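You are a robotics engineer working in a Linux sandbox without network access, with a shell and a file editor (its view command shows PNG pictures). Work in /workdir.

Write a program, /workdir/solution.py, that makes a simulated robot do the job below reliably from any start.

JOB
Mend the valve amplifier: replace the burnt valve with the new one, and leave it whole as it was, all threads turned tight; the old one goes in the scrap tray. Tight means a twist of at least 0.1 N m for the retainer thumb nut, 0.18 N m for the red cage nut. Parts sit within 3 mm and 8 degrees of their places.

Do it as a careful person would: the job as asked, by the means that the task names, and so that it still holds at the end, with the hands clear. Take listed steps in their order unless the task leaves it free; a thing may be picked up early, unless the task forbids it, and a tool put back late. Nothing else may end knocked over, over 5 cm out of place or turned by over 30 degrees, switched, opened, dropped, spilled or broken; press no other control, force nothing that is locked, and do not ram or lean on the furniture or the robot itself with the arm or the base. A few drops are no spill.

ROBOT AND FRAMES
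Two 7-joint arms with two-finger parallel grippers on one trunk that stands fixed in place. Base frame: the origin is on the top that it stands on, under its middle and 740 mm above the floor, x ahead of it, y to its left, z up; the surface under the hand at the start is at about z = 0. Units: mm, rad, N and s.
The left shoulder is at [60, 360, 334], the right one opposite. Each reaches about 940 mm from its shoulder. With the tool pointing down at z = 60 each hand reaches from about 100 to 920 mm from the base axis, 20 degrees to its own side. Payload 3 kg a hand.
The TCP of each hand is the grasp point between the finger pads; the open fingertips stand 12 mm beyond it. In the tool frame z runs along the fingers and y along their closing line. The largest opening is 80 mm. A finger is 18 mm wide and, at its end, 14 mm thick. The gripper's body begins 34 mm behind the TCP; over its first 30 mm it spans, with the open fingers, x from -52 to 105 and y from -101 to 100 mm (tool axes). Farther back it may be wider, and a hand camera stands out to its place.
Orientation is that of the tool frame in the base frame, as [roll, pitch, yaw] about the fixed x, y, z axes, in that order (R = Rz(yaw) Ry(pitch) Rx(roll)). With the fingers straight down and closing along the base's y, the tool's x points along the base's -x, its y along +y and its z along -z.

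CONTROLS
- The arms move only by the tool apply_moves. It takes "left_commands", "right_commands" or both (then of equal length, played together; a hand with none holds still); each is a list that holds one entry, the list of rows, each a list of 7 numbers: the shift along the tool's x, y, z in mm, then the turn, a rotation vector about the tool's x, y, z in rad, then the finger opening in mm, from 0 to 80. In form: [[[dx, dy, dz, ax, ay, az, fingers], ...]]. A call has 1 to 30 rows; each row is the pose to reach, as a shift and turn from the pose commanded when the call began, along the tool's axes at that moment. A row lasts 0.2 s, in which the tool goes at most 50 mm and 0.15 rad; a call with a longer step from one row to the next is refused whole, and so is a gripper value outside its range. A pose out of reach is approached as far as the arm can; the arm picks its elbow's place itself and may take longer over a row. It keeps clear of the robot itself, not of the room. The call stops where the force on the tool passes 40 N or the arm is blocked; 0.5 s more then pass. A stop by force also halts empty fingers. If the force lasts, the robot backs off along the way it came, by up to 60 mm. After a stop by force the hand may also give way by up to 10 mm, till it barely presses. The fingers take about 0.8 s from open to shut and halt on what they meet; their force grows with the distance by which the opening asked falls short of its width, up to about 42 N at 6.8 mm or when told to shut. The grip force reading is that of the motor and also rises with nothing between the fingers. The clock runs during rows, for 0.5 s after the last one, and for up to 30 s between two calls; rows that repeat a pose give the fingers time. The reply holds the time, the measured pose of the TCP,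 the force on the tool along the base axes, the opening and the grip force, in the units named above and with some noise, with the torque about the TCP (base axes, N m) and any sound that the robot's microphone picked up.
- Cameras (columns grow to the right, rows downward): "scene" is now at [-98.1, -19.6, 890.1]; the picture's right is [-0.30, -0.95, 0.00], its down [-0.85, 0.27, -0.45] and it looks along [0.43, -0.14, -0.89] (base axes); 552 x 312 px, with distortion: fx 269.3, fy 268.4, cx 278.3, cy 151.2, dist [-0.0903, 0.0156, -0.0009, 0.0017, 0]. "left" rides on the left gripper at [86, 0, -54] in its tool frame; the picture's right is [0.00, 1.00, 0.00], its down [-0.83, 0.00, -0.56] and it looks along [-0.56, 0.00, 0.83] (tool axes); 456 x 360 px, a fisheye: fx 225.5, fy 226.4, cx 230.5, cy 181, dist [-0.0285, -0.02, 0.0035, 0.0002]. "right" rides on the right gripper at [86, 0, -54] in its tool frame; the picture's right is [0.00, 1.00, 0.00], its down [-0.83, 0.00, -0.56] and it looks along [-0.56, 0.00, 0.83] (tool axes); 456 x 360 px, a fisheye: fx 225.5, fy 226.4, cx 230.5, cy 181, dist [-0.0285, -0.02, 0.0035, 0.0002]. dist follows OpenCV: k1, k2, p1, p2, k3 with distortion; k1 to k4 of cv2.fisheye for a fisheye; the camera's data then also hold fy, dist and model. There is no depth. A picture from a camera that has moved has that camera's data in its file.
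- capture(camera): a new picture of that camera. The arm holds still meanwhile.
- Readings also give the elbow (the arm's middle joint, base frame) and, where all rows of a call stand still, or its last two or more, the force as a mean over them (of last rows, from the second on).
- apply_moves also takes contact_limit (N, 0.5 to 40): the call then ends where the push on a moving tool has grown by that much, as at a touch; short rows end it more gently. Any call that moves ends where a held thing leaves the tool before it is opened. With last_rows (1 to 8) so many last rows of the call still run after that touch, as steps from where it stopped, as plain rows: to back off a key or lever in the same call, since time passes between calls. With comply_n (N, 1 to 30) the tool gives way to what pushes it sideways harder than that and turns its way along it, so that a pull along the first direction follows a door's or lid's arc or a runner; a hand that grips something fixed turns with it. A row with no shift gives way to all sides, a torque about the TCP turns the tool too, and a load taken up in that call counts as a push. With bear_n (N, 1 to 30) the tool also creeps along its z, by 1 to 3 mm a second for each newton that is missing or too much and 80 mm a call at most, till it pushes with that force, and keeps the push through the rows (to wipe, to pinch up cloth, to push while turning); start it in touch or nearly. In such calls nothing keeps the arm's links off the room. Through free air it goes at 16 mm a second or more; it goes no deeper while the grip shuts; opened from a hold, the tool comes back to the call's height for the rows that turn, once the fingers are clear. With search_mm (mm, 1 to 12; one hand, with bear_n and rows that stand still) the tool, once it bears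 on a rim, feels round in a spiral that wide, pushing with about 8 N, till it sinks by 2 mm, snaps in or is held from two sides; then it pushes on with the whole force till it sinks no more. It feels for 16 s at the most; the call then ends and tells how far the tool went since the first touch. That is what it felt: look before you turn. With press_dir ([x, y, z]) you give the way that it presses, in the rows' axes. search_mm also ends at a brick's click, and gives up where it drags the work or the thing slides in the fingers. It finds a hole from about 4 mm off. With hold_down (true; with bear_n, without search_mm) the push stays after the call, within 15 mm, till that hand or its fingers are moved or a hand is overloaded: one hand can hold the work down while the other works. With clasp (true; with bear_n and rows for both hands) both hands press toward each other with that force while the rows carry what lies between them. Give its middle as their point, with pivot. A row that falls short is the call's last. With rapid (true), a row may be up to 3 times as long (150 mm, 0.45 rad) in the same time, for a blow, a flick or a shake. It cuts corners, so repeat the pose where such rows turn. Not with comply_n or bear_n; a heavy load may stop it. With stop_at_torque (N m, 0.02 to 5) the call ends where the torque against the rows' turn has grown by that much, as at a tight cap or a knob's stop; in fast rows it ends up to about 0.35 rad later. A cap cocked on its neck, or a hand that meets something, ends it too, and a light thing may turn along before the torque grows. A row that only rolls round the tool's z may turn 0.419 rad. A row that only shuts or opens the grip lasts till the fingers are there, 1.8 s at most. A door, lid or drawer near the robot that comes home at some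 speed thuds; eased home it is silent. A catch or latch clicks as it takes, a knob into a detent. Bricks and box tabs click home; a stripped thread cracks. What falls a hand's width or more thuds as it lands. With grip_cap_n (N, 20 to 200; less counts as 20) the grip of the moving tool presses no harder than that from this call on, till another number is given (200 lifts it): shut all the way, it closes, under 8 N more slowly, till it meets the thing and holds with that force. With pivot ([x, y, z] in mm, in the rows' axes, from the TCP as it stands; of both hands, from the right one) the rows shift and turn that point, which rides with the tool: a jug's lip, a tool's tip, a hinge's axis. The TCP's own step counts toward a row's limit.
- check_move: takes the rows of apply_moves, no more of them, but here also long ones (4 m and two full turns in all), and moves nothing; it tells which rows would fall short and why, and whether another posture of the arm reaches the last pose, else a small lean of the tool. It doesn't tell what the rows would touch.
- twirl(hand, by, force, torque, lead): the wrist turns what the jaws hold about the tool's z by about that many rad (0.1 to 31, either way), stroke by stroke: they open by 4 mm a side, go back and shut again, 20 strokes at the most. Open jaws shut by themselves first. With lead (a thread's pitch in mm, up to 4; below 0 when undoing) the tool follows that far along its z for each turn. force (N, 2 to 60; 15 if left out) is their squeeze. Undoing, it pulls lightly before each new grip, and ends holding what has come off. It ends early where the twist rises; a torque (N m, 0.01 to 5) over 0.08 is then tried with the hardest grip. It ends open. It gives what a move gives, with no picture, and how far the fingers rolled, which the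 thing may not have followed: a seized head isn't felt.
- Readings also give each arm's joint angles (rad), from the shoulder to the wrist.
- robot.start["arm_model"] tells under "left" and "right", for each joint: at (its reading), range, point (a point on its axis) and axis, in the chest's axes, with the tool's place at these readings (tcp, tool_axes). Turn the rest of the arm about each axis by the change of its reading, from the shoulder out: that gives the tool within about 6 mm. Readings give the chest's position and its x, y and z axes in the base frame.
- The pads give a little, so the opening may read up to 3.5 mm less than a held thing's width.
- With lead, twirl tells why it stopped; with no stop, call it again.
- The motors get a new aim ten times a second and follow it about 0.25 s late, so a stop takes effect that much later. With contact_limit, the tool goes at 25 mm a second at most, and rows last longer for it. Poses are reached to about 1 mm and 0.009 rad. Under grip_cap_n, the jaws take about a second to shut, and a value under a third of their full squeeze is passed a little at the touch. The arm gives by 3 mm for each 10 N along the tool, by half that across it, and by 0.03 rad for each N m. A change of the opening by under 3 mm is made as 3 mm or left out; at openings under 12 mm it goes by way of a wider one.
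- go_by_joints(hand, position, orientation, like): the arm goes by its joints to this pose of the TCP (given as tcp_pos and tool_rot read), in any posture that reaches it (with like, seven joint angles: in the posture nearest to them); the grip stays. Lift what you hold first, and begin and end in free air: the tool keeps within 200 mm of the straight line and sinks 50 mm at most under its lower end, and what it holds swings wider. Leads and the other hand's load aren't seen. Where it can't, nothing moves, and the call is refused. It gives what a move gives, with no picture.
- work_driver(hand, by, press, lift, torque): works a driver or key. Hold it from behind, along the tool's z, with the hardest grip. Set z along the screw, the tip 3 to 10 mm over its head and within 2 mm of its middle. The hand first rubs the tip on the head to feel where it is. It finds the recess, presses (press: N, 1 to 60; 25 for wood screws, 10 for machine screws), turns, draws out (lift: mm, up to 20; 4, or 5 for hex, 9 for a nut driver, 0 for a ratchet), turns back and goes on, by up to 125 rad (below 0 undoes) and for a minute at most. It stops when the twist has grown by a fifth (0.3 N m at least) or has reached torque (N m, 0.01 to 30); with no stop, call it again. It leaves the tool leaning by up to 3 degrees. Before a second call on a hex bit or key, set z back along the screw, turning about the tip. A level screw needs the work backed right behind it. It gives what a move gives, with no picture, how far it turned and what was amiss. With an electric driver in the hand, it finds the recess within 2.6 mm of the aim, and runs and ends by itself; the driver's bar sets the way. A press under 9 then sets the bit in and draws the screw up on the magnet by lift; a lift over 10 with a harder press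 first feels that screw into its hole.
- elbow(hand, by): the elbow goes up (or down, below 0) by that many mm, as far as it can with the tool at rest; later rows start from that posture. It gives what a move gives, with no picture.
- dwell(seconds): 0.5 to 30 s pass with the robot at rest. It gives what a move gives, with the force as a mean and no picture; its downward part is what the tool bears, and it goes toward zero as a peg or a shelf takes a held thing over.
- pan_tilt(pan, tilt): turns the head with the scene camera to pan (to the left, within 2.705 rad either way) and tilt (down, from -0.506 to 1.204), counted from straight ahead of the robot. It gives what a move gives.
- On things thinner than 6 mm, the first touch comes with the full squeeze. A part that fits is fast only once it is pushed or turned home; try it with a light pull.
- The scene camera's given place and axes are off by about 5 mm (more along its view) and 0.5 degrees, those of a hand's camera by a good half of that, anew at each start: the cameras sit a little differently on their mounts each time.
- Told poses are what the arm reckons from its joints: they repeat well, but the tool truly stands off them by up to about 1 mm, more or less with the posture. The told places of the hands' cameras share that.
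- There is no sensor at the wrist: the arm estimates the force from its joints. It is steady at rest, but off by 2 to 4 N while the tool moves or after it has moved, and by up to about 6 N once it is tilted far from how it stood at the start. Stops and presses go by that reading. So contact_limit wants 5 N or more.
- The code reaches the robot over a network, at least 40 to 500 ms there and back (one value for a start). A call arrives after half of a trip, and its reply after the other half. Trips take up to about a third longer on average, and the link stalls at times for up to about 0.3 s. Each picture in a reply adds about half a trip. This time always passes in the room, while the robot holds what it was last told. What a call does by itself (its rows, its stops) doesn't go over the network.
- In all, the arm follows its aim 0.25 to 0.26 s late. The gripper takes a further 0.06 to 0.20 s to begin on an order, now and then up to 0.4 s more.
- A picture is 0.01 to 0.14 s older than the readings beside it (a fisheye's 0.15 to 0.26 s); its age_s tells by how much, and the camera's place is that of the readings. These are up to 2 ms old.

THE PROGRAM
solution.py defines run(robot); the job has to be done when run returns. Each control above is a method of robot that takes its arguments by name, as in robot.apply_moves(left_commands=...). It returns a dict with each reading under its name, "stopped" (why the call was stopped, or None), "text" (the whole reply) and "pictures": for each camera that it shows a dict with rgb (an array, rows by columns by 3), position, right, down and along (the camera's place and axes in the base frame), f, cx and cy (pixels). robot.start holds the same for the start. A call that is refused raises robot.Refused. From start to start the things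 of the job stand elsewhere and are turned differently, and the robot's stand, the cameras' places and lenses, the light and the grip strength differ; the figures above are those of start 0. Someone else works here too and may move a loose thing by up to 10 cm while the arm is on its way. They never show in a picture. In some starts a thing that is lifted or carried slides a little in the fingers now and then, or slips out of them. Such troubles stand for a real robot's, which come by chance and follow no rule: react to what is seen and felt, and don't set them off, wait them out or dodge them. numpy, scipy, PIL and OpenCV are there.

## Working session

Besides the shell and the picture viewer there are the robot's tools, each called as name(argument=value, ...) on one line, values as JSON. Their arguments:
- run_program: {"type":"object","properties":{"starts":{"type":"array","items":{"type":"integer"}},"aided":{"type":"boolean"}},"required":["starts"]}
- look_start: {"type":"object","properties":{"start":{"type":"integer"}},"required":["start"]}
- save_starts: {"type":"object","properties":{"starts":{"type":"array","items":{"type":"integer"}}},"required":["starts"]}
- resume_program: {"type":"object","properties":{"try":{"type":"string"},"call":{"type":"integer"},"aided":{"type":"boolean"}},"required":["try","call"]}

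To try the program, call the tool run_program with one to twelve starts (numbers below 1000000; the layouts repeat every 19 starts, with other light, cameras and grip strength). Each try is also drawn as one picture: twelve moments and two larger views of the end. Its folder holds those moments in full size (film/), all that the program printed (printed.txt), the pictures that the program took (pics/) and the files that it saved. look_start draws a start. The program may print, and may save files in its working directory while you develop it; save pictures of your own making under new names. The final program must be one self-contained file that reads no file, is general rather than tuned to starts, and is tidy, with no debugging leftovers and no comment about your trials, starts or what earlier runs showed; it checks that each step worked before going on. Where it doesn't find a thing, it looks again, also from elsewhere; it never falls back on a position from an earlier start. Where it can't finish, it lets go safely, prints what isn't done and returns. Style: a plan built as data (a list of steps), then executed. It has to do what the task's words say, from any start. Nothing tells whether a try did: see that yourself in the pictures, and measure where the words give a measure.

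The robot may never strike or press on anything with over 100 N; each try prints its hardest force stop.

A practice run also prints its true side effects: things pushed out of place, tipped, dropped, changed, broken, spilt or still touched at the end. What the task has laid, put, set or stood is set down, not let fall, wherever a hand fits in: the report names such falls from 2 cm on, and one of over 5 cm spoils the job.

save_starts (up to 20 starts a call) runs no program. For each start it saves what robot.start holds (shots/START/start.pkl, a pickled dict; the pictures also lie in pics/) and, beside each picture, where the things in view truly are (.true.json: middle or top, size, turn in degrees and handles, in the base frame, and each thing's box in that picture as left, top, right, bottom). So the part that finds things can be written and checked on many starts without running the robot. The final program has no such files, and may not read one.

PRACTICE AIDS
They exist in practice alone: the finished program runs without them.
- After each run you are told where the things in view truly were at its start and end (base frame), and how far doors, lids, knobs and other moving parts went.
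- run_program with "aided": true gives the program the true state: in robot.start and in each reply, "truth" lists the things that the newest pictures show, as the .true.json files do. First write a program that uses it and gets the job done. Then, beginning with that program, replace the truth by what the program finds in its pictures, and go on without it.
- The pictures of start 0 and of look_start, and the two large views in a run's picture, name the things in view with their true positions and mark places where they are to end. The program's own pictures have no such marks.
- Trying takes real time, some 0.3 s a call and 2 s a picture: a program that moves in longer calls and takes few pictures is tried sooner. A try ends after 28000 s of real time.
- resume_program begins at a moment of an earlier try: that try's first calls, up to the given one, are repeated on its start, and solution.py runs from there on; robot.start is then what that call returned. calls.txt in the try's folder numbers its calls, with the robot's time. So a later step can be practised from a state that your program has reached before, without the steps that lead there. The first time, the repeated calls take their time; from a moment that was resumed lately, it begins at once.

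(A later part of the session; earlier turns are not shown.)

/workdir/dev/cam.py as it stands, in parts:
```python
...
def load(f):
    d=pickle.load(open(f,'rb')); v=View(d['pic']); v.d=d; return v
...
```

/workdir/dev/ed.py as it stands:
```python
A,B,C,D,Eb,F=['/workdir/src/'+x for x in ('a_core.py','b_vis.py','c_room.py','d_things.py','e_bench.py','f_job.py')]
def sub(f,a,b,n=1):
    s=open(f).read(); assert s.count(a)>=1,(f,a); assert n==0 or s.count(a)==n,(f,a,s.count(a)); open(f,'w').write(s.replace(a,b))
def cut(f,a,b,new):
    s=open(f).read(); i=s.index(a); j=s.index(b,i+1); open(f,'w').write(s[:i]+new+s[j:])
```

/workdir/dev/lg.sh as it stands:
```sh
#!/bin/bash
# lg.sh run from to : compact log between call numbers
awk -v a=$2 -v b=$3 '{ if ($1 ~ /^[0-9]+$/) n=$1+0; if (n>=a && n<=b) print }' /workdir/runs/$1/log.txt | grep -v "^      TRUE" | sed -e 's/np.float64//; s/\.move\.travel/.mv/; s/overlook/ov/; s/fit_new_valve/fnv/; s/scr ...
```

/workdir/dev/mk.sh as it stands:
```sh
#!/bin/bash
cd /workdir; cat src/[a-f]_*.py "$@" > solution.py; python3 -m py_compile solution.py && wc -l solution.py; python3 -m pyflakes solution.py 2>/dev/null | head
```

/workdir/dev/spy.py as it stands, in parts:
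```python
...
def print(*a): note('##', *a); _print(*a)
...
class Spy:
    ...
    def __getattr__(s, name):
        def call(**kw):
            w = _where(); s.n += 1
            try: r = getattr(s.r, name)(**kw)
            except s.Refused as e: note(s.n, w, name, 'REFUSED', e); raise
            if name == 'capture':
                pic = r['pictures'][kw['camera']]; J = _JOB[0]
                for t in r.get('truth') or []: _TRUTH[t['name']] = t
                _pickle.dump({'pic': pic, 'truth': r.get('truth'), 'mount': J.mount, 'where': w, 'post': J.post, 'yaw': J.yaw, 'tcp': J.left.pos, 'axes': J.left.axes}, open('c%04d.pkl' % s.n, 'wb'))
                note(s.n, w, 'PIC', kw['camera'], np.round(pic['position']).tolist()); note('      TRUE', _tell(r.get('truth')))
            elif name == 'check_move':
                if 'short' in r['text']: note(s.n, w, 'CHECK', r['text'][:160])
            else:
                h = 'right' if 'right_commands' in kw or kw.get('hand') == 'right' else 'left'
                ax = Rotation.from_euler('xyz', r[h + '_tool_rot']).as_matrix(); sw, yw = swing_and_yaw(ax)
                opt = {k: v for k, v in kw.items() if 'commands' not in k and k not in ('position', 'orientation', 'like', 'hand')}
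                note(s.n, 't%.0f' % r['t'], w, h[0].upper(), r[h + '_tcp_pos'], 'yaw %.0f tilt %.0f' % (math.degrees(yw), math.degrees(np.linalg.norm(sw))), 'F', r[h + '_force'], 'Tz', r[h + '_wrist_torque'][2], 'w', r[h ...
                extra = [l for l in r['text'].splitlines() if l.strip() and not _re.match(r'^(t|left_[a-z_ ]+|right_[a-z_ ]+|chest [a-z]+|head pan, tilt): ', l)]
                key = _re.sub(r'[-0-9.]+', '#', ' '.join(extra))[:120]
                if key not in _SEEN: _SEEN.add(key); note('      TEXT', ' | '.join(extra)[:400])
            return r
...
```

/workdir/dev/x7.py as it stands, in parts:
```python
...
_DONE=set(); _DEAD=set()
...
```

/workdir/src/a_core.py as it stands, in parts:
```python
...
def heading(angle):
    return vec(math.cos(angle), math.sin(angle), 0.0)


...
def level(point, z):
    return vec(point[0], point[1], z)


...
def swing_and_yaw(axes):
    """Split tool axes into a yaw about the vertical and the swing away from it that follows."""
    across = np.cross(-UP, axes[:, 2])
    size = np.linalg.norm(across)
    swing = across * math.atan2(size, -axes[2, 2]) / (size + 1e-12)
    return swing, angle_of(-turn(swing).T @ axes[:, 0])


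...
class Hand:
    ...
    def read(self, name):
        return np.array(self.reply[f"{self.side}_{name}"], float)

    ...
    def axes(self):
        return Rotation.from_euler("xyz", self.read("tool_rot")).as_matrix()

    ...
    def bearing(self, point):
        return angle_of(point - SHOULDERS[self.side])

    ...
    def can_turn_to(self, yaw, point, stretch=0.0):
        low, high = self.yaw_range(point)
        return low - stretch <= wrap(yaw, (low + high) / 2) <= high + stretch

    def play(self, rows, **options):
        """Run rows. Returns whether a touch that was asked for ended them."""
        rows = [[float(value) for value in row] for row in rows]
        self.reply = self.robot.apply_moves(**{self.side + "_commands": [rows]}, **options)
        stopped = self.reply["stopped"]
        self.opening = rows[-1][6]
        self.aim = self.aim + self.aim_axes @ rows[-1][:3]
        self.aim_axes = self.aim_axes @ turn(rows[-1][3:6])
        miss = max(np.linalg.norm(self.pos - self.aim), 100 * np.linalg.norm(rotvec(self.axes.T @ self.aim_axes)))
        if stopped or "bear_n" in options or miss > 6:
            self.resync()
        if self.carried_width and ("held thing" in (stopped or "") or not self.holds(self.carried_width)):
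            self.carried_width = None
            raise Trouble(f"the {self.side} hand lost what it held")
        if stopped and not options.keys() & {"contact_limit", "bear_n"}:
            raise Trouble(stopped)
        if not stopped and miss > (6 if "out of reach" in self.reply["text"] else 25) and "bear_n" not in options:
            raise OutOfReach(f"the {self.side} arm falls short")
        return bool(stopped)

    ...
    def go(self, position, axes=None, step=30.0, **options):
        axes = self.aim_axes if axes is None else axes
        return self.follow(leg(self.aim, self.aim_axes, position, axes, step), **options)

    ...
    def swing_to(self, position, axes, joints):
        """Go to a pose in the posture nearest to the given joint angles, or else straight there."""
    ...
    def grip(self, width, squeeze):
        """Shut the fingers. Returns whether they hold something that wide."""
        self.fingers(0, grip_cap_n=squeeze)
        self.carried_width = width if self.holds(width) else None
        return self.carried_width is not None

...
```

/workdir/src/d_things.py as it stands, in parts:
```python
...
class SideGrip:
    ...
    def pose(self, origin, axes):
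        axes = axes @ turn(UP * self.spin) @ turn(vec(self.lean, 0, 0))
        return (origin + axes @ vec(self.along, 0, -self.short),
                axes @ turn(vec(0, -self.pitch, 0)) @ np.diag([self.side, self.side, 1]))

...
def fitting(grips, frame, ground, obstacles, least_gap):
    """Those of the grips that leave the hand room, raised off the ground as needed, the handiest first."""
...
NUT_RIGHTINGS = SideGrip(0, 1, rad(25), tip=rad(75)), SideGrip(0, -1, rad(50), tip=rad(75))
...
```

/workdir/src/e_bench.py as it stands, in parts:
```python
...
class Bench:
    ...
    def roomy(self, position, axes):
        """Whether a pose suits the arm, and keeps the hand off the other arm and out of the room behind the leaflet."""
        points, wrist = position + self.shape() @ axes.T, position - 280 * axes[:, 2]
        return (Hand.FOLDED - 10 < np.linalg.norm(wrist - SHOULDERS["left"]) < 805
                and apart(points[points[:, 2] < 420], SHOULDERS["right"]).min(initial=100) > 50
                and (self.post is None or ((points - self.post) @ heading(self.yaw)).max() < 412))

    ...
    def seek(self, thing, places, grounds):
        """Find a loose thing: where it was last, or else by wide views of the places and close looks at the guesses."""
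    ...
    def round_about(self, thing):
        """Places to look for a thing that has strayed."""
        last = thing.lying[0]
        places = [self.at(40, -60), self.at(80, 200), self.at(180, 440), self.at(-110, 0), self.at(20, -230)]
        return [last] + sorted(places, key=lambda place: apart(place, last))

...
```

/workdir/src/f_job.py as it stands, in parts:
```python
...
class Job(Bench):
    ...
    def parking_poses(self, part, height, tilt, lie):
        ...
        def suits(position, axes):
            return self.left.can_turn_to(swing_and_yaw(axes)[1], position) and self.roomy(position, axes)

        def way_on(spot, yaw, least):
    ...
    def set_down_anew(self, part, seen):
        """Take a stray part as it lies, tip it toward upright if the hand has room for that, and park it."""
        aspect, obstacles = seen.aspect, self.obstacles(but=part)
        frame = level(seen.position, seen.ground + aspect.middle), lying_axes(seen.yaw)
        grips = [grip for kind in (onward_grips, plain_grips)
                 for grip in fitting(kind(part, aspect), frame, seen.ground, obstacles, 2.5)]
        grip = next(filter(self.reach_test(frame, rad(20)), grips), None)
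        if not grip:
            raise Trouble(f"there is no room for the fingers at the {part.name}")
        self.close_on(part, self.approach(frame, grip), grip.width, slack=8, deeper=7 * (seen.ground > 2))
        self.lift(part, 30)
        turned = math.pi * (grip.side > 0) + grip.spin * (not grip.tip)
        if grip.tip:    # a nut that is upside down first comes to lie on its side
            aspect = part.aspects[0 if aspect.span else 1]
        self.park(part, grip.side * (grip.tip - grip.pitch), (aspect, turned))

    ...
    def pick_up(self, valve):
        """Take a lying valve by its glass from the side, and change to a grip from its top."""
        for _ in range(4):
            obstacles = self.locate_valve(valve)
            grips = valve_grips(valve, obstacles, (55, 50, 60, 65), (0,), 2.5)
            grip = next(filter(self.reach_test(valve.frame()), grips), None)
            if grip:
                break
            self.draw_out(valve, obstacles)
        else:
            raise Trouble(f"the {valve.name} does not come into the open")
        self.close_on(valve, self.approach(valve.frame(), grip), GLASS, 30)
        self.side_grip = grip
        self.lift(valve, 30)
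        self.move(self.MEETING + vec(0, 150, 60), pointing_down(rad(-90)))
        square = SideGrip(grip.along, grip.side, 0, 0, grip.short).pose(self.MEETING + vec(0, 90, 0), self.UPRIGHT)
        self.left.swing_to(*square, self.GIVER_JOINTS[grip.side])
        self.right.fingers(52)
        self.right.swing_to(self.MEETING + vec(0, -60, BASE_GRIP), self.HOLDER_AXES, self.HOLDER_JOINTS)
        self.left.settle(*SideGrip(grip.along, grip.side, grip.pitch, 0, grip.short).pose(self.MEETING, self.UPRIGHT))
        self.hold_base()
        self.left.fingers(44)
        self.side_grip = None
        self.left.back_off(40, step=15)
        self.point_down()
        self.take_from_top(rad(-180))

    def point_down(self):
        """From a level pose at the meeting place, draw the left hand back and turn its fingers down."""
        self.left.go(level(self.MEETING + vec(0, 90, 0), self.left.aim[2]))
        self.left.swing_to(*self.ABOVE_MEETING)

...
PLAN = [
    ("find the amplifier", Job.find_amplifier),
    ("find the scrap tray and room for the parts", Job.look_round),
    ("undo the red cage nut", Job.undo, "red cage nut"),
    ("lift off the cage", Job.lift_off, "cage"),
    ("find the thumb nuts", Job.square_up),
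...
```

```bash
cd /workdir && bash dev/lg.sh 034_start39 10 60 330 | head -60
```

```text
10 t554 trial.upset.seek.examine.views_round.ov.move_to_first L [471.3 505.5 102.4] yaw -41 tilt 10 F [0.9 0.3 -1.4] Tz -0.03 w 44.0 0.1   
11 t559 trial.upset.seek.examine.views_round.ov.move_to_first L [454.4 477.3 72.4] yaw -163 tilt 15 F [0.7 0.0 0.1] Tz 0.33 w 44.0 0.1   
12 trial.upset.seek.examine.views_round.ov._limited PIC left [520.0 498.0 148.0]
   > find_loose ('inner thumb nut' 40 (1.01) [520.5 496.6 13.5] 0 'aspect' 0 'ground' 0.0)
   > find_loose ('inner thumb nut' 4 (1.0) [520.5 496.5 13.5] 2 'aspect' 0 'ground' 0.0)
16 t565 trial.upset.set_down_anew.outer.approach.move L [498.7 488.8 69.9] yaw -16 tilt 23 F [0.2 -1.0 -1.8] Tz 0.22 w 28.0 0.0   
17 t568 trial.upset.set_down_anew.outer.approach.move L [510.0 492.2 42.4] yaw 23 tilt 25 F [1.1 -1.6 -1.2] Tz 0.39 w 28.0 0.0   
   > approach (0 1 25 0 (8.7) 160)
18 t569 trial.upset.set_down_anew.close_on.settle L [510.2 492.2 42.9] yaw 22 tilt 25 F [-1.2 0.3 -1.5] Tz 0.18 w 28.0 0.1   
19 t571 trial.upset.set_down_anew.close_on.settle L [510.1 492.2 42.8] yaw 22 tilt 25 F [1.7 0.2 -1.8] Tz 0.23 w 28.0 0.0   
20 t572 trial.upset.set_down_anew.close_on.settle L [509.6 491.8 41.9] yaw 22 tilt 25 F [1.6 -0.4 0.0] Tz 0.19 w 28.0 0.1   
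21 t575 trial.upset.set_down_anew.close_on.feel L [520.9 496.9 17.4] yaw 22 tilt 25 F [1.4 -2.3 -0.5] Tz 0.36 w 28.0 0.1 CL8  
22 t576 trial.upset.set_down_anew.close_on.grip.fingers L [521.0 496.8 17.4] yaw 22 tilt 25 F [1.5 -2.2 -0.4] Tz 0.36 w 17.0 38.8 cap200  
23 t578 trial.upset.set_down_anew.lift L [520.4 496.7 47.3] yaw 22 tilt 25 F [1.5 -0.5 -1.2] Tz 0.09 w 17.0 38.8   
24 trial.upset.set_down_anew.park.move_to_first.way_to.reaches CHECK left hand would fall short: row 6 7 8 9 10 11 (row 6: joint 6 at its end (1 is at the shoulder); short by 3.0 mm and 0.244 rad; another posture of the arm 
25 trial.upset.set_down_anew.park.move_to_first.way_to.reaches CHECK left hand would fall short: row 6 7 8 9 10 11 (row 6: joint 6 at its end (1 is at the shoulder); short by 4.0 mm and 0.244 rad; another posture of the arm 
26 trial.upset.set_down_anew.park.move_to_first.way_to.reaches CHECK left hand would fall short: row 6 7 8 9 10 11 (row 6: joint 6 at its end (1 is at the shoulder); short by 5.0 mm and 0.349 rad; another posture of the arm 
27 trial.upset.set_down_anew.park.move_to_first.way_to.reaches CHECK left hand would fall short: row 6 7 8 9 10 11 (row 6: joint 6 at its end (1 is at the shoulder); short by 5.0 mm and 0.244 rad; another posture of the arm 
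28 trial.upset.set_down_anew.park.move_to_first.way_to.reaches CHECK left hand would fall short: row 6 7 8 9 10 11 (row 6: joint 6 at its end (1 is at the shoulder); short by 4.0 mm and 0.209 rad; another posture of the arm 
29 trial.upset.set_down_anew.park.move_to_first.way_to.reaches CHECK left hand would fall short: row 6 7 8 9 10 11 (row 6: joint 6 at its end (1 is at the shoulder); short by 1.0 mm and 0.105 rad; another posture of the arm 
30 trial.upset.set_down_anew.park.move_to_first.way_to.reaches CHECK left hand would fall short: row 6 7 8 9 10 11 (row 6: joint 6 at its end (1 is at the shoulder); short by 3.0 mm and 0.175 rad; another posture of the arm 
31 trial.upset.set_down_anew.park.move_to_first.way_to.reaches CHECK left hand would fall short: row 6 7 8 9 10 11 (row 6: joint 6 at its end (1 is at the shoulder); short by 2.0 mm and 0.105 rad; another posture of the arm 
32 trial.upset.set_down_anew.park.move_to_first.way_to.reaches CHECK left hand would fall short: row 6 7 8 9 10 11 (row 6: joint 6 at its end (1 is at the shoulder); short by 3.0 mm and 0.122 rad; another posture of the arm 
33 trial.upset.set_down_anew.park.move_to_first.way_to.reaches CHECK left hand would fall short: row 6 7 8 9 10 11 (row 6: joint 6 at its end (1 is at the shoulder); short by 2.0 mm and 0.052 rad; another posture of the arm 
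34 trial.upset.set_down_anew.park.move_to_first.way_to.reaches CHECK left hand would fall short: row 7 8 9 10 11 (row 7: joint 6 at its end (1 is at the shoulder); short by 14.0 mm and 0.384 rad; another posture of the arm re
35 trial.upset.set_down_anew.park.move_to_first.way_to.reaches CHECK left hand would fall short: row 7 8 9 10 11 (row 7: joint 6 at its end (1 is at the shoulder); short by 12.0 mm and 0.367 rad; another posture of the arm re
37 t589 trial.upset.set_down_anew.park.move_to_first L [368.3 528.2 62.2] yaw -89 tilt 50 F [0.4 -1.6 -1.2] Tz 0.23 w 17.0 39.1  STOP row 26 the arm was blocked
      TEXT left joints allow a turn about the tool's z of: [0.524 -6.109] | the left forearm leant on something up to 12 N | stops so far: 1 | stopped in row 26 the arm was blocked
## Mishap: stopped in row 26 the arm was blocked
38 trial.free_hands.park.move_to_first.way_to.reaches CHECK left hand would fall short: row 2 3 4 5 (row 2: joint 6 7 at its end (1 is at the shoulder); short by 7.0 mm and 0.035 rad; another posture of the arm reach
39 trial.free_hands.park.move_to_first.way_to.reaches CHECK left hand would fall short: row 2 3 4 5 (row 2: joint 6 7 at its end (1 is at the shoulder); short by 9.0 mm and 0.035 rad; another posture of the arm reach
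40 trial.free_hands.park.move_to_first.way_to.reaches CHECK left hand would fall short: row 2 3 4 5 (row 2: joint 6 7 at its end (1 is at the shoulder); short by 11.0 mm and 0.052 rad; another posture of the arm reac
41 trial.free_hands.park.move_to_first.way_to.reaches CHECK left hand would fall short: row 3 4 5 6 (row 3: joint 6 7 at its end (1 is at the shoulder); short by 16.0 mm and 0.087 rad; another posture of the arm reac
42 trial.free_hands.park.move_to_first.way_to.reaches CHECK left hand would fall short: row 3 4 5 6 (row 3: joint 6 7 at its end (1 is at the shoulder); short by 19.0 mm and 0.105 rad; another posture of the arm reac
43 trial.free_hands.park.move_to_first.way_to.reaches CHECK left hand would fall short: row 2 3 4 5 6 (row 2: joint 6 7 at its end (1 is at the shoulder); short by 7.0 mm and 0.017 rad; another posture of the arm re
44 trial.free_hands.park.move_to_first.way_to.reaches CHECK left hand would fall short: row 5 6 7 (row 5: joint 6 7 at its end (1 is at the shoulder); short by 44.0 mm and 0.279 rad; another posture of the arm reaches
45 trial.free_hands.park.move_to_first.way_to.reaches CHECK left hand would fall short: row 4 5 6 7 (row 4: joint 6 7 at its end (1 is at the shoulder); short by 14.0 mm and 0.105 rad; another posture of the arm reac
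46 trial.free_hands.park.move_to_first.way_to.reaches CHECK left hand would fall short: row 5 6 7 (row 5: joint 6 7 at its end (1 is at the shoulder); short by 45.0 mm and 0.279 rad; another posture of the arm reaches
47 trial.free_hands.park.move_to_first.way_to.reaches CHECK left hand would fall short: row 5 6 7 8 (row 5: joint 5 6 at its end (1 is at the shoulder); short by 7.0 mm and 0.052 rad; another posture of the arm reach
48 trial.free_hands.park.move_to_first.way_to.reaches CHECK left hand would fall short: row 5 6 7 8 (row 5: joint 5 6 at its end (1 is at the shoulder); short by 11.0 mm and 0.087 rad; another posture of the arm reac
49 trial.free_hands.park.move_to_first.way_to.reaches CHECK left hand would fall short: row 5 6 7 8 (row 5: joint 5 6 at its end (1 is at the shoulder); short by 13.0 mm and 0.105 rad; another posture of the arm reac
50 trial.free_hands.park.move_to_first.way_to.reaches CHECK left hand would fall short: row 7 8 9 10 (row 7: joint 5 6 at its end (1 is at the shoulder); short by 16.0 mm and 0.157 rad; another posture of the arm rea
51 trial.free_hands.park.move_to_first.way_to.reaches CHECK left hand would fall short: row 7 8 9 10 (row 7: joint 5 6 at its end (1 is at the shoulder); short by 20.0 mm and 0.209 rad; another posture of the arm rea
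52 trial.free_hands.park.move_to_first.way_to.reaches CHECK left hand would fall short: row 7 8 9 10 (row 7: joint 5 6 at its end (1 is at the shoulder); short by 24.0 mm and 0.244 rad; another posture of the arm rea
53 trial.free_hands.park.move_to_first.way_to.reaches CHECK left hand would fall short: row 8 9 10 11 (row 8: joint 5 6 at its end (1 is at the shoulder); short by 14.0 mm and 0.157 rad; another posture of the arm re
54 trial.free_hands.park.move_to_first.way_to.reaches CHECK left hand would fall short: row 8 9 10 11 (row 8: joint 5 6 at its end (1 is at the shoulder); short by 18.0 mm and 0.209 rad; another posture of the arm re
55 trial.free_hands.park.move_to_first.way_to.reaches CHECK left hand would fall short: row 8 9 10 11 (row 8: joint 5 6 at its end (1 is at the shoulder); short by 22.0 mm and 0.279 rad; another posture of the arm re
56 trial.free_hands.park.move_to_first.way_to.reaches CHECK left hand would fall short: row 5 6 7 8 (row 5: joint 5 6 at its end (1 is at the shoulder); short by 25.0 mm and 0.192 rad; another posture of the arm reac
57 trial.free_hands.park.move_to_first.way_to.reaches CHECK left hand would fall short: row 5 6 7 8 (row 5: joint 5 6 7 at its end (1 is at the shoulder); short by 27.0 mm and 0.209 rad; another posture of the arm r
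58 trial.free_hands.park.move_to_first.way_to.reaches CHECK left hand would fall short: row 5 6 7 8 (row 5: joint 6 7 at its end (1 is at the shoulder); short by 34.0 mm and 0.262 rad; another posture of the arm reac
59 trial.free_hands.park.move_to_first.way_to.reaches CHECK left hand would fall short: row 8 9 10 11 (row 8: joint 5 6 at its end (1 is at the shoulder); short by 23.0 mm and 0.332 rad; another posture of the arm re
60 trial.free_hands.park.move_to_first.way_to.reaches CHECK left hand would fall short: row 8 9 10 11 (row 8: joint 5 6 at its end (1 is at the shoulder); short by 24.0 mm and 0.332 rad; another posture of the arm re
```

```bash
cd /workdir && ls runs/034_start39 | head -30; ls runs/034_start39/film; sed -n 30,40p runs/034_start39/calls.txt | cut -c1-200; python3 - <<'EOF'
import pickle
st=pickle.load(open('/workdir/shots/1/start.pkl','rb'))
for j in st['arm_model']['left']['joints'] if 'joints' in st['arm_model']['left'] else [st['arm_model']['left']]: print(j)
print({k:v for k,v in st['arm_model']['left'].items() if k!='joints'})
EOF
cat dev/kin.py
```

```text
c0004.pkl
c0008.pkl
c0012.pkl
c0182.pkl
c0219.pkl
c0253.pkl
c0296.pkl
c0345.pkl
c0406.pkl
calls.txt
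film
film.png
log.txt
pics
printed.txt
s0001.pkl
s0182.pkl
s0670.pkl
s0815.pkl
solution.py
00_535s.png
01_565s.png
02_565s.png
03_595s.png
04_627s.png
05_660s.png
06_660s.png
07_694s.png
08_731s.png
09_770s.png
10_770s.png
11_771s.png
30 50.5 s capture
31 50.8 s check_move
32 54.8 s apply_moves
33 55.0 s capture
34 55.3 s check_move
35 60.9 s apply_moves
36 63.4 s apply_moves
37 64.9 s apply_moves
38 66.4 s apply_moves
39 68.0 s apply_moves
40 70.3 s apply_moves
{'at': [-0.22532, -0.39532, -0.03334, 2.32216, -0.01344, 1.21423, -0.25272], 'range': [[-2.86234, 2.86234], [-1.72788, 1.72788], [-2.86234, 2.86234], [0.10472, 3.03687], [-2.86234, 2.86234], [-0.57596, 3.12414], [-3.64774, 2.07694]], 'point': [[60.0, 360.0, 0.0], [60.0, 360.0, 0.0], [-58.6, 332.8, 291.7], [14.9, 352.5, 323.4], [391.1, 450.2, 266.8], [391.1, 450.2, 266.8], [476.4, 472.1, 159.9]], 'axis': [[0.0, 0.0, -1.0], [-0.2234, 0.9747, 0.0], [0.3754, 0.086, -0.9229], [-0.2533, 0.9673, -0.0128], [-0.9078, -0.2331, 0.3487], [-0.2487, 0.9686, -0.0002], [-0.0005, 0.0, 1.0]], 'slides': [False, False, False, False, False, False, False], 'tcp': [476.5, 472.1, 59.9], 'tool_axes': [[-1.0, 0.0013, -0.0005], [0.0013, 1.0, 0.0], [0.0005, 0.0, -1.0]]}
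{'at': [-0.22532, -0.39532, -0.03334, 2.32216, -0.01344, 1.21423, -0.25272], 'range': [[-2.86234, 2.86234], [-1.72788, 1.72788], [-2.86234, 2.86234], [0.10472, 3.03687], [-2.86234, 2.86234], [-0.57596, 3.12414], [-3.64774, 2.07694]], 'point': [[60.0, 360.0, 0.0], [60.0, 360.0, 0.0], [-58.6, 332.8, 291.7], [14.9, 352.5, 323.4], [391.1, 450.2, 266.8], [391.1, 450.2, 266.8], [476.4, 472.1, 159.9]], 'axis': [[0.0, 0.0, -1.0], [-0.2234, 0.9747, 0.0], [0.3754, 0.086, -0.9229], [-0.2533, 0.9673, -0.0128], [-0.9078, -0.2331, 0.3487], [-0.2487, 0.9686, -0.0002], [-0.0005, 0.0, 1.0]], 'slides': [False, False, False, False, False, False, False], 'tcp': [476.5, 472.1, 59.9], 'tool_axes': [[-1.0, 0.0013, -0.0005], [0.0013, 1.0, 0.0], [0.0005, 0.0, -1.0]]}
import pickle, numpy as np, math
from scipy.spatial.transform import Rotation as Rot
from scipy.optimize import least_squares
AM=pickle.load(open('/workdir/shots/0/start.pkl','rb'))['arm_model']
def fk(h,q):
    m=AM[h]; R=np.eye(3); t=np.zeros(3); pts=[]
    for i in range(7):
        a=np.array(m['axis'][i]); a=a/np.linalg.norm(a); p=np.array(m['point'][i])
        pts.append(R@p+t+[0,0,333.9])
        Ri=Rot.from_rotvec(a*(q[i]-m['at'][i])).as_matrix()
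        t=t+R@(p-Ri@p); R=R@Ri
    return R@np.array(m['tcp'])+t+[0,0,333.9], R@np.array(m['tool_axes']).T, pts
def ik(h,p,R,q0,w=0.002):
    rg=np.array(AM[h]['range']); q0=np.clip(q0,rg[:,0]+.01,rg[:,1]-.01)
    def f(q):
        a,b,_=fk(h,q); return np.r_[(a-p)/300,Rot.from_matrix(R.T@b).as_rotvec(),w*(q-q0)]
    r=least_squares(f,q0,bounds=(rg[:,0],rg[:,1])); return r.x, np.linalg.norm(r.fun[:6])
def rz(a): return Rot.from_rotvec([0,0,a]).as_matrix()
def ry(a): return Rot.from_rotvec([0,a,0]).as_matrix()
def rx(a): return Rot.from_rotvec([a,0,0]).as_matrix()
DOWN = np.diag([-1.0, 1.0, -1.0]); D=math.radians
def down(yaw=0.0,pitch=0.0): return rz(yaw)@ry(pitch)@DOWN
def guess(h,p,yaw):
    s=1 if h=='left' else -1
    az=math.atan2(p[1]-360*s,p[0]-60)
    return np.array([-s*az,0,0,2.3,0,0.8,s*(yaw-az)])
```

View /workdir/runs/034_start39/film.png

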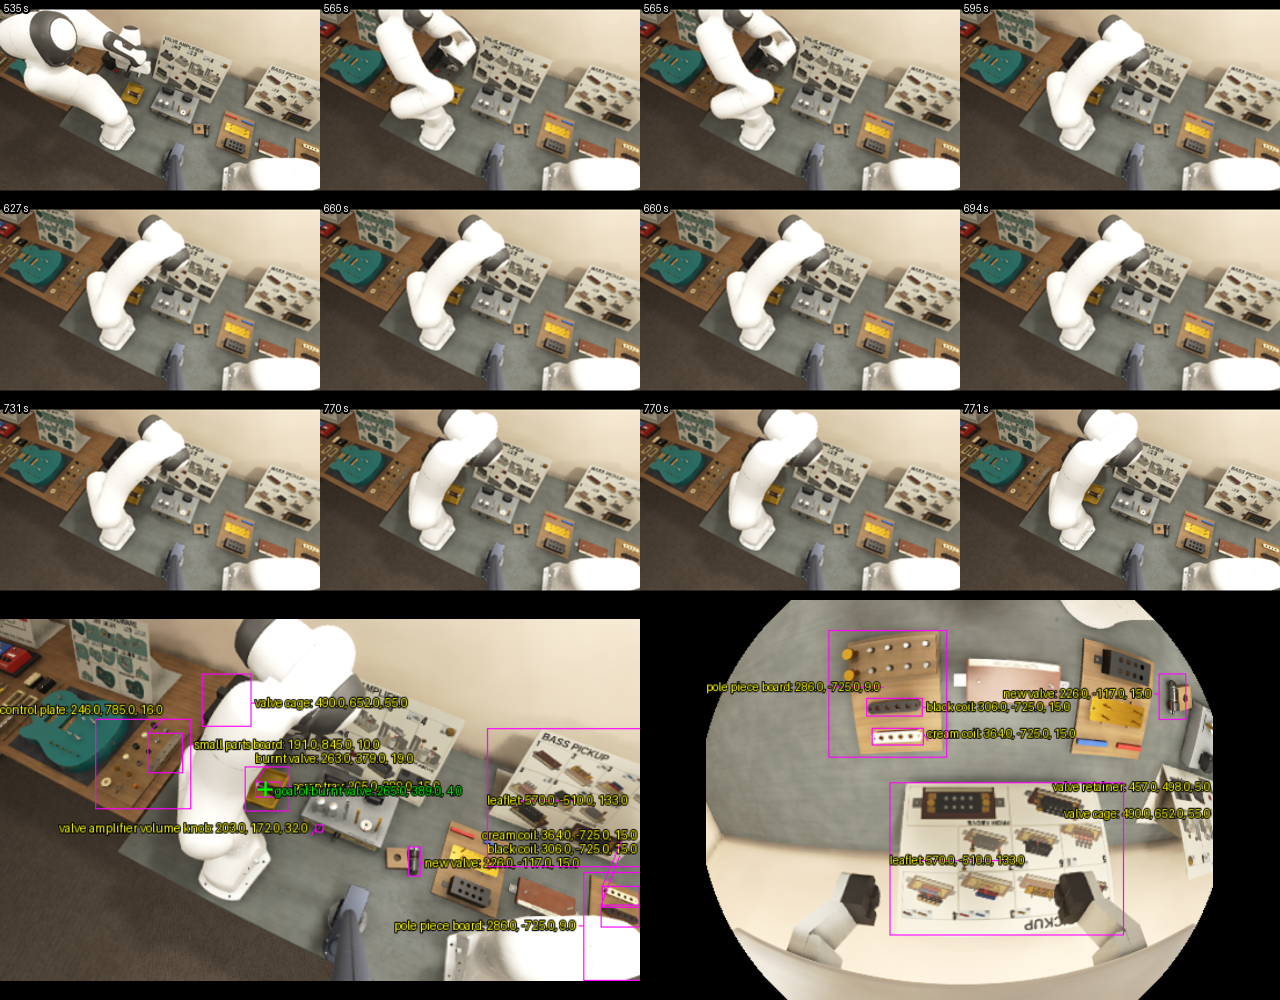

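```bash
cd /workdir && python3 - <<'EOF'
s=open('dev/spy.py').read()
s=s.replace("r[h + '_grasp_force'], opt or '',","r[h + '_grasp_force'], 'q', [round(q, 1) for q in r[h + '_joint angles']], 'ez%.0f' % r[h + '_elbow'][2], opt or '',")
open('dev/spy.py','w').write(s)
EOF
cat > dev/x7a.py <<'EOF'
def upset(self,name):
    part=self.parts[name]
    if name not in _DONE:
        _DONE.add(name); part.astray=True
        seen=self.seek(part,self.round_about(part),self.GROUNDS)
        seen.aspect=part.aspects[1] if name=='retainer' else replace(seen.aspect,rightings=NUT_RIGHTINGS)
        try: self.set_down_anew(part,seen)
        except Trouble: pass
PLAN[:]=[('resume',resume,'/workdir/runs/031_start39/s0283.pkl'),
 ('t',upset,'inner thumb nut'),]
EOF
dev/mk.sh dev/spy.py dev/x7.py dev/x7a.py
```

```text
2006 solution.py
```

resume_program(try="031_start39", call=283, aided=true)

```text
start 39: the program ran to its end; ended at 587 s after 36 calls; force stops 0; side effects: va nut is still touched; picture: runs/035_start39/film.png
truly, at the start (base frame, mm): valve cage middle [254.0, 112.0, 107.0], turned -90.0 degrees; new valve middle [226.0, -117.0, 15.0], turned 110.0 degrees; red cage nut middle [254.0, 112.0, 170.0], turned -90.0 degrees; burnt valve middle [254.0, 47.0, 96.0], turned -90.0 degrees; scrap top [265.0, 389.0, 4.0], turned -87.0 degrees; leaflet middle [517.0, 113.0, 133.0], turned -94.0 degrees; red bar magnet middle [371.0, -233.0, 13.0], turned -90.0 degrees
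truly, at the end (base frame, mm): valve retainer middle [457.0, 498.0, 5.0], turned -90.0 degrees; valve cage middle [490.0, 652.0, 55.0], turned 0.0 degrees; new valve middle [226.0, -117.0, 15.0], turned 110.0 degrees; retainer thumb nut middle [368.0, 539.0, 44.0], turned -167.0 degrees; retainer thumb nut middle [395.0, 497.0, 7.0], turned -156.0 degrees; red cage nut middle [384.0, 588.0, 9.0], turned -140.0 degrees; burnt valve middle [263.0, 379.0, 19.0], turned -2.0 degrees; scrap top [265.0, 389.0, 4.0], turned -87.0 degrees; scrap tray middle [265.0, 389.0, 15.0], turned -87.0 degrees; control plate middle [246.0, 785.0, 16.0], turned 0.0 degrees; small parts board middle [191.0, 845.0, 10.0], turned -90.0 degrees; valve amplifier volume knob middle [203.0, 172.0, 32.0], turned to 0.0 degrees (shut 0.0, open 300.0); black coil middle [306.0, -725.0, 15.0], turned -90.0 degrees; cream coil middle [364.0, -725.0, 15.0], turned -90.0 degrees; pole piece board middle [286.0, -725.0, 9.0], turned -90.0 degrees; valve amplifier middle [298.0, 110.0, 87.0], turned -90.0 degrees
truly, parts that move: valve amplifier volume knob turns from 0 (shut) to 300 (open) degrees: 0 at the start, 0 to 0 on the way, 0 at the end; valve amplifier tone knob turns from 0 (shut) to 300 (open) degrees: 0 at the start, 0 to 0 on the way, 0 at the end
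The amplifier is mended.
```

```bash
cd /workdir && grep -E "^[0-9]+ t" runs/035_start39/log.txt | sed -E 's/ F \[[^]]*\] Tz [-0-9.]+//; s/upset\.//; s/set_down_anew/sda/; s/seek.examine.views_round.overlook.move_to_first/view/' | cut -c1-170
```

```text
1 t536 resume.swing_to R [300.3, -600.1, 399.8] yaw -0 tilt 0 w 80.0 0.1 q [0.4, -1.1, -0.8, 2.5, -0.7, 1.6, -0.1] ez516   
3 t541 view L [531.2, 456.8, 132.7] yaw -70 tilt 15 w 44.0 0.1 q [0.6, 0.2, -0.7, 2.4, -0.2, 0.6, -1.2] ez626   
6 t546 view L [497.7, 526.2, 132.3] yaw 76 tilt 10 w 44.0 0.1 q [0.6, 0.3, -0.9, 2.5, 0.6, 0.7, 0.4] ez628   
7 t549 view L [491.5, 539.9, 132.7] yaw 104 tilt 15 w 44.0 0.1 q [0.5, 0.3, -1.0, 2.4, 0.8, 0.8, 0.8] ez625   
10 t554 view L [471.3, 505.5, 102.1] yaw -41 tilt 11 w 44.0 0.1 q [0.2, 0.2, -0.5, 2.6, 0.8, 0.3, -1.7] ez633   
11 t559 view L [454.7, 477.2, 72.5] yaw -163 tilt 15 w 44.0 0.1 q [-0.4, 0.2, 0.3, 2.8, 0.6, -0.2, -3.7] ez621   
16 t565 sda.outer.approach.move L [498.3, 489.4, 69.6] yaw -17 tilt 23 w 28.0 0.0 q [-0.9, 0.5, 0.8, 2.6, 1.0, -0.5, -1.6] ez583   
17 t568 sda.outer.approach.move L [510.1, 492.5, 42.9] yaw 21 tilt 25 w 28.0 0.0 q [-0.8, 0.6, 0.7, 2.6, 0.8, -0.5, -0.8] ez557   
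18 t569 sda.close_on.settle L [510.5, 492.6, 43.2] yaw 21 tilt 25 w 28.0 0.1 q [-0.7, 0.6, 0.6, 2.6, 0.8, -0.5, -0.7] ez560   
19 t571 sda.close_on.settle L [509.5, 492.3, 42.3] yaw 21 tilt 25 w 28.0 0.1 q [-0.7, 0.6, 0.6, 2.6, 0.8, -0.5, -0.7] ez560   
20 t573 sda.close_on.feel L [519.8, 496.7, 17.6] yaw 21 tilt 25 w 28.0 0.1 q [-0.7, 0.7, 0.6, 2.5, 0.7, -0.6, -0.7] ez535 {'contact_limit': 8}  
21 t574 sda.close_on.grip.fingers L [519.9, 496.7, 17.8] yaw 21 tilt 25 w 17.0 39.3 q [-0.7, 0.7, 0.6, 2.5, 0.7, -0.6, -0.7] ez535 {'grip_cap_n': 200}  
22 t576 sda.lift L [520.2, 496.8, 47.5] yaw 21 tilt 25 w 17.0 39.3 q [-0.7, 0.6, 0.6, 2.5, 0.8, -0.5, -0.7] ez564   
36 t587 sda.park.move_to_first L [368.0, 527.9, 48.5] yaw -90 tilt 50 w 17.0 39.2 q [0.8, 0.9, -0.5, 2.5, 1.9, -0.5, -3.1] ez480  STOP stopped in row 26 (left hand): the 
```

```bash
cd /workdir && python3 - <<'EOF'
exec(open('dev/ed.py').read())
sub(A,'''    def play(self, rows, **options):''','''    def tilts_easily(self, position, axes):
        """Low over the table, the wrist allows a far tilt only away from the shoulder."""
        tilt = np.linalg.norm(axes[:2, 2])
        return tilt < 0.47 or -axes[:, 2] @ heading(self.bearing(position)) > 0.55 * tilt

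    def play(self, rows, **options):''')
sub(F,'''            return self.left.can_turn_to(swing_and_yaw(axes)[1], position) and self.roomy(position, axes)
''','''            return (self.left.can_turn_to(swing_and_yaw(axes)[1], position) and self.left.tilts_easily(position, axes)
                    and self.roomy(position, axes))
''')
sub(F,'''                 for grip in fitting(kind(part, aspect), frame, seen.ground, obstacles, 2.5)]
''','''                 for grip in fitting(kind(part, aspect), frame, seen.ground, obstacles, 2.5)
                 if self.left.tilts_easily(*grip.pose(*frame))]
''')
sub(F,'''            self.point_down()
        if isinstance(load, Part)''','''            self.point_down()
        elif abs(left.read("joint angles")[4]) > 1.4:       # the wrist has turned over
            with contextlib.suppress(OutOfReach):
                left.go(level(left.aim, self.MEETING[2]))
            left.swing_to(*self.ABOVE_MEETING)
        if isinstance(load, Part)''')
EOF
python3 dev/t45.py 6 fell | cut -c1-170;  python3 dev/t49.py "[[(205,385,-90),(143,385,-90),(267,385,-90),(235,555,0),(130,475,-90)]]" | cut -c1-250
```

```text
Counter({('ok', 2): 33, ('loop', 9): 23, ('ok', 4): 16, ('ok', 3): 15, ('nospot', 1): 14, ('ok', 5): 6, ('nospot', 2): 5, ('noroom', 1): 2})
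('nospot', 0, 'inner thumb nut', ['inv'], ([278.0, 353.0], -240))
('nospot', 0, 'inner thumb nut', ['side', 'side'], ([291.0, 411.0], 53))
('nospot', 0, 'inner thumb nut', ['inv'], ([264.0, 367.0], -97))
('loop', 0, 'retainer', ['inv', 'inv', 'inv', 'inv', 'inv', 'inv', 'inv', 'inv', 'inv'], ([217.0, 342.0], 62))
('nospot', 3, 'inner thumb nut', ['inv'], ([263.0, 403.0], -39))
('loop', 3, 'retainer', ['inv', 'inv', 'inv', 'inv', 'inv', 'inv', 'inv', 'inv', 'inv'], ([231.0, 418.0], 14))
('nospot', 4, 'inner thumb nut', ['inv'], ([251.0, 462.0], 114))
('nospot', 5, 'inner thumb nut', ['side', 'side'], ([250.0, 398.0], -224))
('loop', 5, 'retainer', ['inv', 'inv', 'inv', 'inv', 'inv', 'inv', 'inv', 'inv', 'inv'], ([202.0, 347.0], -67))
('loop', 5, 'retainer', ['inv', 'inv', 'inv', 'inv', 'inv', 'inv', 'inv', 'inv', 'inv'], ([200.0, 369.0], -135))
('nospot', 5, 'inner thumb nut', ['side'], ([320.0, 364.0], -161))
('loop', 5, 'retainer', ['inv', 'inv', 'inv', 'inv', 'inv', 'inv', 'inv', 'inv', 'inv'], ([207.0, 388.0], -105))
('nospot', 5, 'inner thumb nut', ['side', 'side'], ([269.0, 396.0], -95))
('nospot', 6, 'inner thumb nut', ['inv'], ([265.0, 369.0], -149))
('loop', 6, 'retainer', ['inv', 'inv', 'inv', 'inv', 'inv', 'inv', 'inv', 'inv', 'inv'], ([229.0, 438.0], -144))
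('nospot', 6, 'inner thumb nut', ['inv'], ([263.0, 379.0], -51))
('loop', 6, 'retainer', ['inv', 'inv', 'inv', 'inv', 'inv', 'inv', 'inv', 'inv', 'inv'], ([173.0, 340.0], -169))
('loop', 6, 'retainer', ['inv', 'inv', 'inv', 'inv', 'inv', 'inv', 'inv', 'inv', 'inv'], ([190.0, 432.0], -50))
('nospot', 6, 'inner thumb nut', ['inv'], ([251.0, 393.0], -5))
('loop', 7, 'retainer', ['inv', 'inv', 'inv', 'inv', 'inv', 'inv', 'inv', 'inv', 'inv'], ([248.0, 414.0], 60))
('nospot', 7, 'inner thumb nut', ['side', 'side'], ([195.0, 421.0], -195))
('loop', 9, 'retainer', ['inv', 'inv', 'inv', 'inv', 'inv', 'inv', 'inv', 'inv', 'inv'], ([225.0, 385.0], -76))
('loop', 9, 'retainer', ['inv', 'inv', 'inv', 'inv', 'inv', 'inv', 'inv', 'inv', 'inv'], ([178.0, 357.0], -132))
('loop', 9, 'retainer', ['inv', 'inv', 'inv', 'inv', 'inv', 'inv', 'inv', 'inv', 'inv'], ([204.0, 386.0], -241))
('loop', 10, 'retainer', ['inv', 'inv', 'inv', 'inv', 'inv', 'inv', 'inv', 'inv', 'inv'], ([184.0, 331.0], -19))
('loop', 10, 'retainer', ['inv', 'inv', 'inv', 'inv', 'inv', 'inv', 'inv', 'inv', 'inv'], ([208.0, 382.0], -117))
('nospot', 10, 'inner thumb nut', ['side'], ([267.0, 385.0], -125))
('nospot', 11, 'inner thumb nut', ['inv'], ([216.0, 424.0], 186))
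('loop', 11, 'retainer', ['inv', 'inv', 'inv', 'inv', 'inv', 'inv', 'inv', 'inv', 'inv'], ([187.0, 416.0], -70))
('loop', 11, 'outer thumb nut', ['inv', 'side', 'side', 'side', 'side', 'side', 'side', 'side', 'side'], ([141.0, 371.0], -245))
('nospot', 12, 'inner thumb nut', ['inv'], ([310.0, 386.0], -104))
('loop', 12, 'retainer', ['inv', 'inv', 'inv', 'inv', 'inv', 'inv', 'inv', 'inv', 'inv'], ([185.0, 388.0], -85))
('loop', 12, 'retainer', ['inv', 'inv', 'inv', 'inv', 'inv', 'inv', 'inv', 'inv', 'inv'], ([198.0, 392.0], -229))
('loop', 13, 'retainer', ['inv', 'inv', 'inv', 'inv', 'inv', 'inv', 'inv', 'inv', 'inv'], ([176.0, 393.0], -224))
('loop', 13, 'retainer', ['inv', 'inv', 'inv', 'inv', 'inv', 'inv', 'inv', 'inv', 'inv'], ([175.0, 391.0], -214))
('nospot', 13, 'inner thumb nut', ['inv', 'inv'], ([215.0, 431.0], -2))
('nospot', 14, 'inner thumb nut', ['inv'], ([285.0, 433.0], 48))
('loop', 15, 'retainer', ['inv', 'inv', 'inv', 'inv', 'inv', 'inv', 'inv', 'inv', 'inv'], ([190.0, 340.0], 32))
('nospot', 15, 'inner thumb nut', ['inv'], ([260.0, 402.0], -200))
('noroom', 16, 'retainer', ['inv'], ([216.0, 444.0], 27))
('nospot', 17, 'inner thumb nut', ['inv'], ([249.0, 383.0], 45))
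('noroom', 17, 'retainer', ['inv'], ([193.0, 446.0], 141))
('loop', 18, 'retainer', ['inv', 'inv', 'inv', 'inv', 'inv', 'inv', 'inv', 'inv', 'inv'], ([208.0, 430.0], -62))
('loop', 18, 'retainer', ['inv', 'inv', 'inv', 'inv', 'inv', 'inv', 'inv', 'inv', 'inv'], ([218.0, 428.0], 249))multiprocessing.pool.RemoteTraceback: 
"""
Traceback (most recent call last):
  File "/workdir/dev/t49.py", line 17, in sim
    g=next(filter(J.reach_test(frame,rad(20)),part_grips(p,seen,frame,obs)),None)
                                              ^^^^^^^^^^
NameError: name 'part_grips' is not defined. Did you mean: 'plain_grips'?
"""

The above exception was the direct cause of the following exception:

Traceback (most recent call last):
  File "/workdir/dev/t49.py", line 24, in <module>
    with Pool(2) as P: out=sum(P.map(sim,[(k,spots) for k in sorted(LAY)]),[])
                               ~~~~~^^^^^^^^^^^^^^^^^^^^^^^^^^^^^^^^^^^^^^
NameError: name 'part_grips' is not defined
```

```bash
cd /workdir; ls; ls src dev | head -120; wc -l src/*.py; cat dev/mk.sh
```

```text
__pycache__
dev
pics
runs
shots
solution.py
src
start0
dev:
aid.py
cam.py
clean_027.py
core.py
e1.py
e2.py
e3.py
e4.py
e5.py
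e6.py
e7.py
e8.py
e9.py
ed.py
ev.sh
fake.py
kin.py
layouts.pkl
lg.sh
lib.py
lib0.py
log.py
m1.png
m2.png
mis.sh
mk.sh
mont.py
mounts011.pkl
mv.py
o.png
old
ov1.png
ov2.png
overview.py
room.py
sh.sh
show.py
spy.py
st.py
t1.py
t10.py
t11.py
t12.py
t13.py
t14.py
t15.py
t16.py
t17.py
t18.py
t19.py
t2.py
t20.py
t21.py
t22.py
t23.py
t24.py
t25.py
t26.py
t27.py
t28.py
t29.py
t3.py
t30.py
t31.py
t32.py
t33.py
t34.py
t35.py
t36.py
t37.py
t4.py
t40.py
t41.py
t42.py
t43.py
t44.py
t45.py
t46.py
t47.py
t48.py
t49.py
t5.py
t50.py
t6.py
t7.py
t8.py
t9.py
valves.pkl
vis.py
vy.py
x1.py
x2.py
x3.py
x4.py
x5.py
x6.py
x7.py
x7a.py
x8.py

src:
a_core.py
b_vis.py
c_room.py
d_things.py
e_bench.py
f_job.py
  303 src/a_core.py
  193 src/b_vis.py
   61 src/c_room.py
  433 src/d_things.py
  294 src/e_bench.py
  588 src/f_job.py
 1872 total
#!/bin/bash
cd /workdir; cat src/[a-f]_*.py "$@" > solution.py; python3 -m py_compile solution.py && wc -l solution.py; python3 -m pyflakes solution.py 2>/dev/null | head
```

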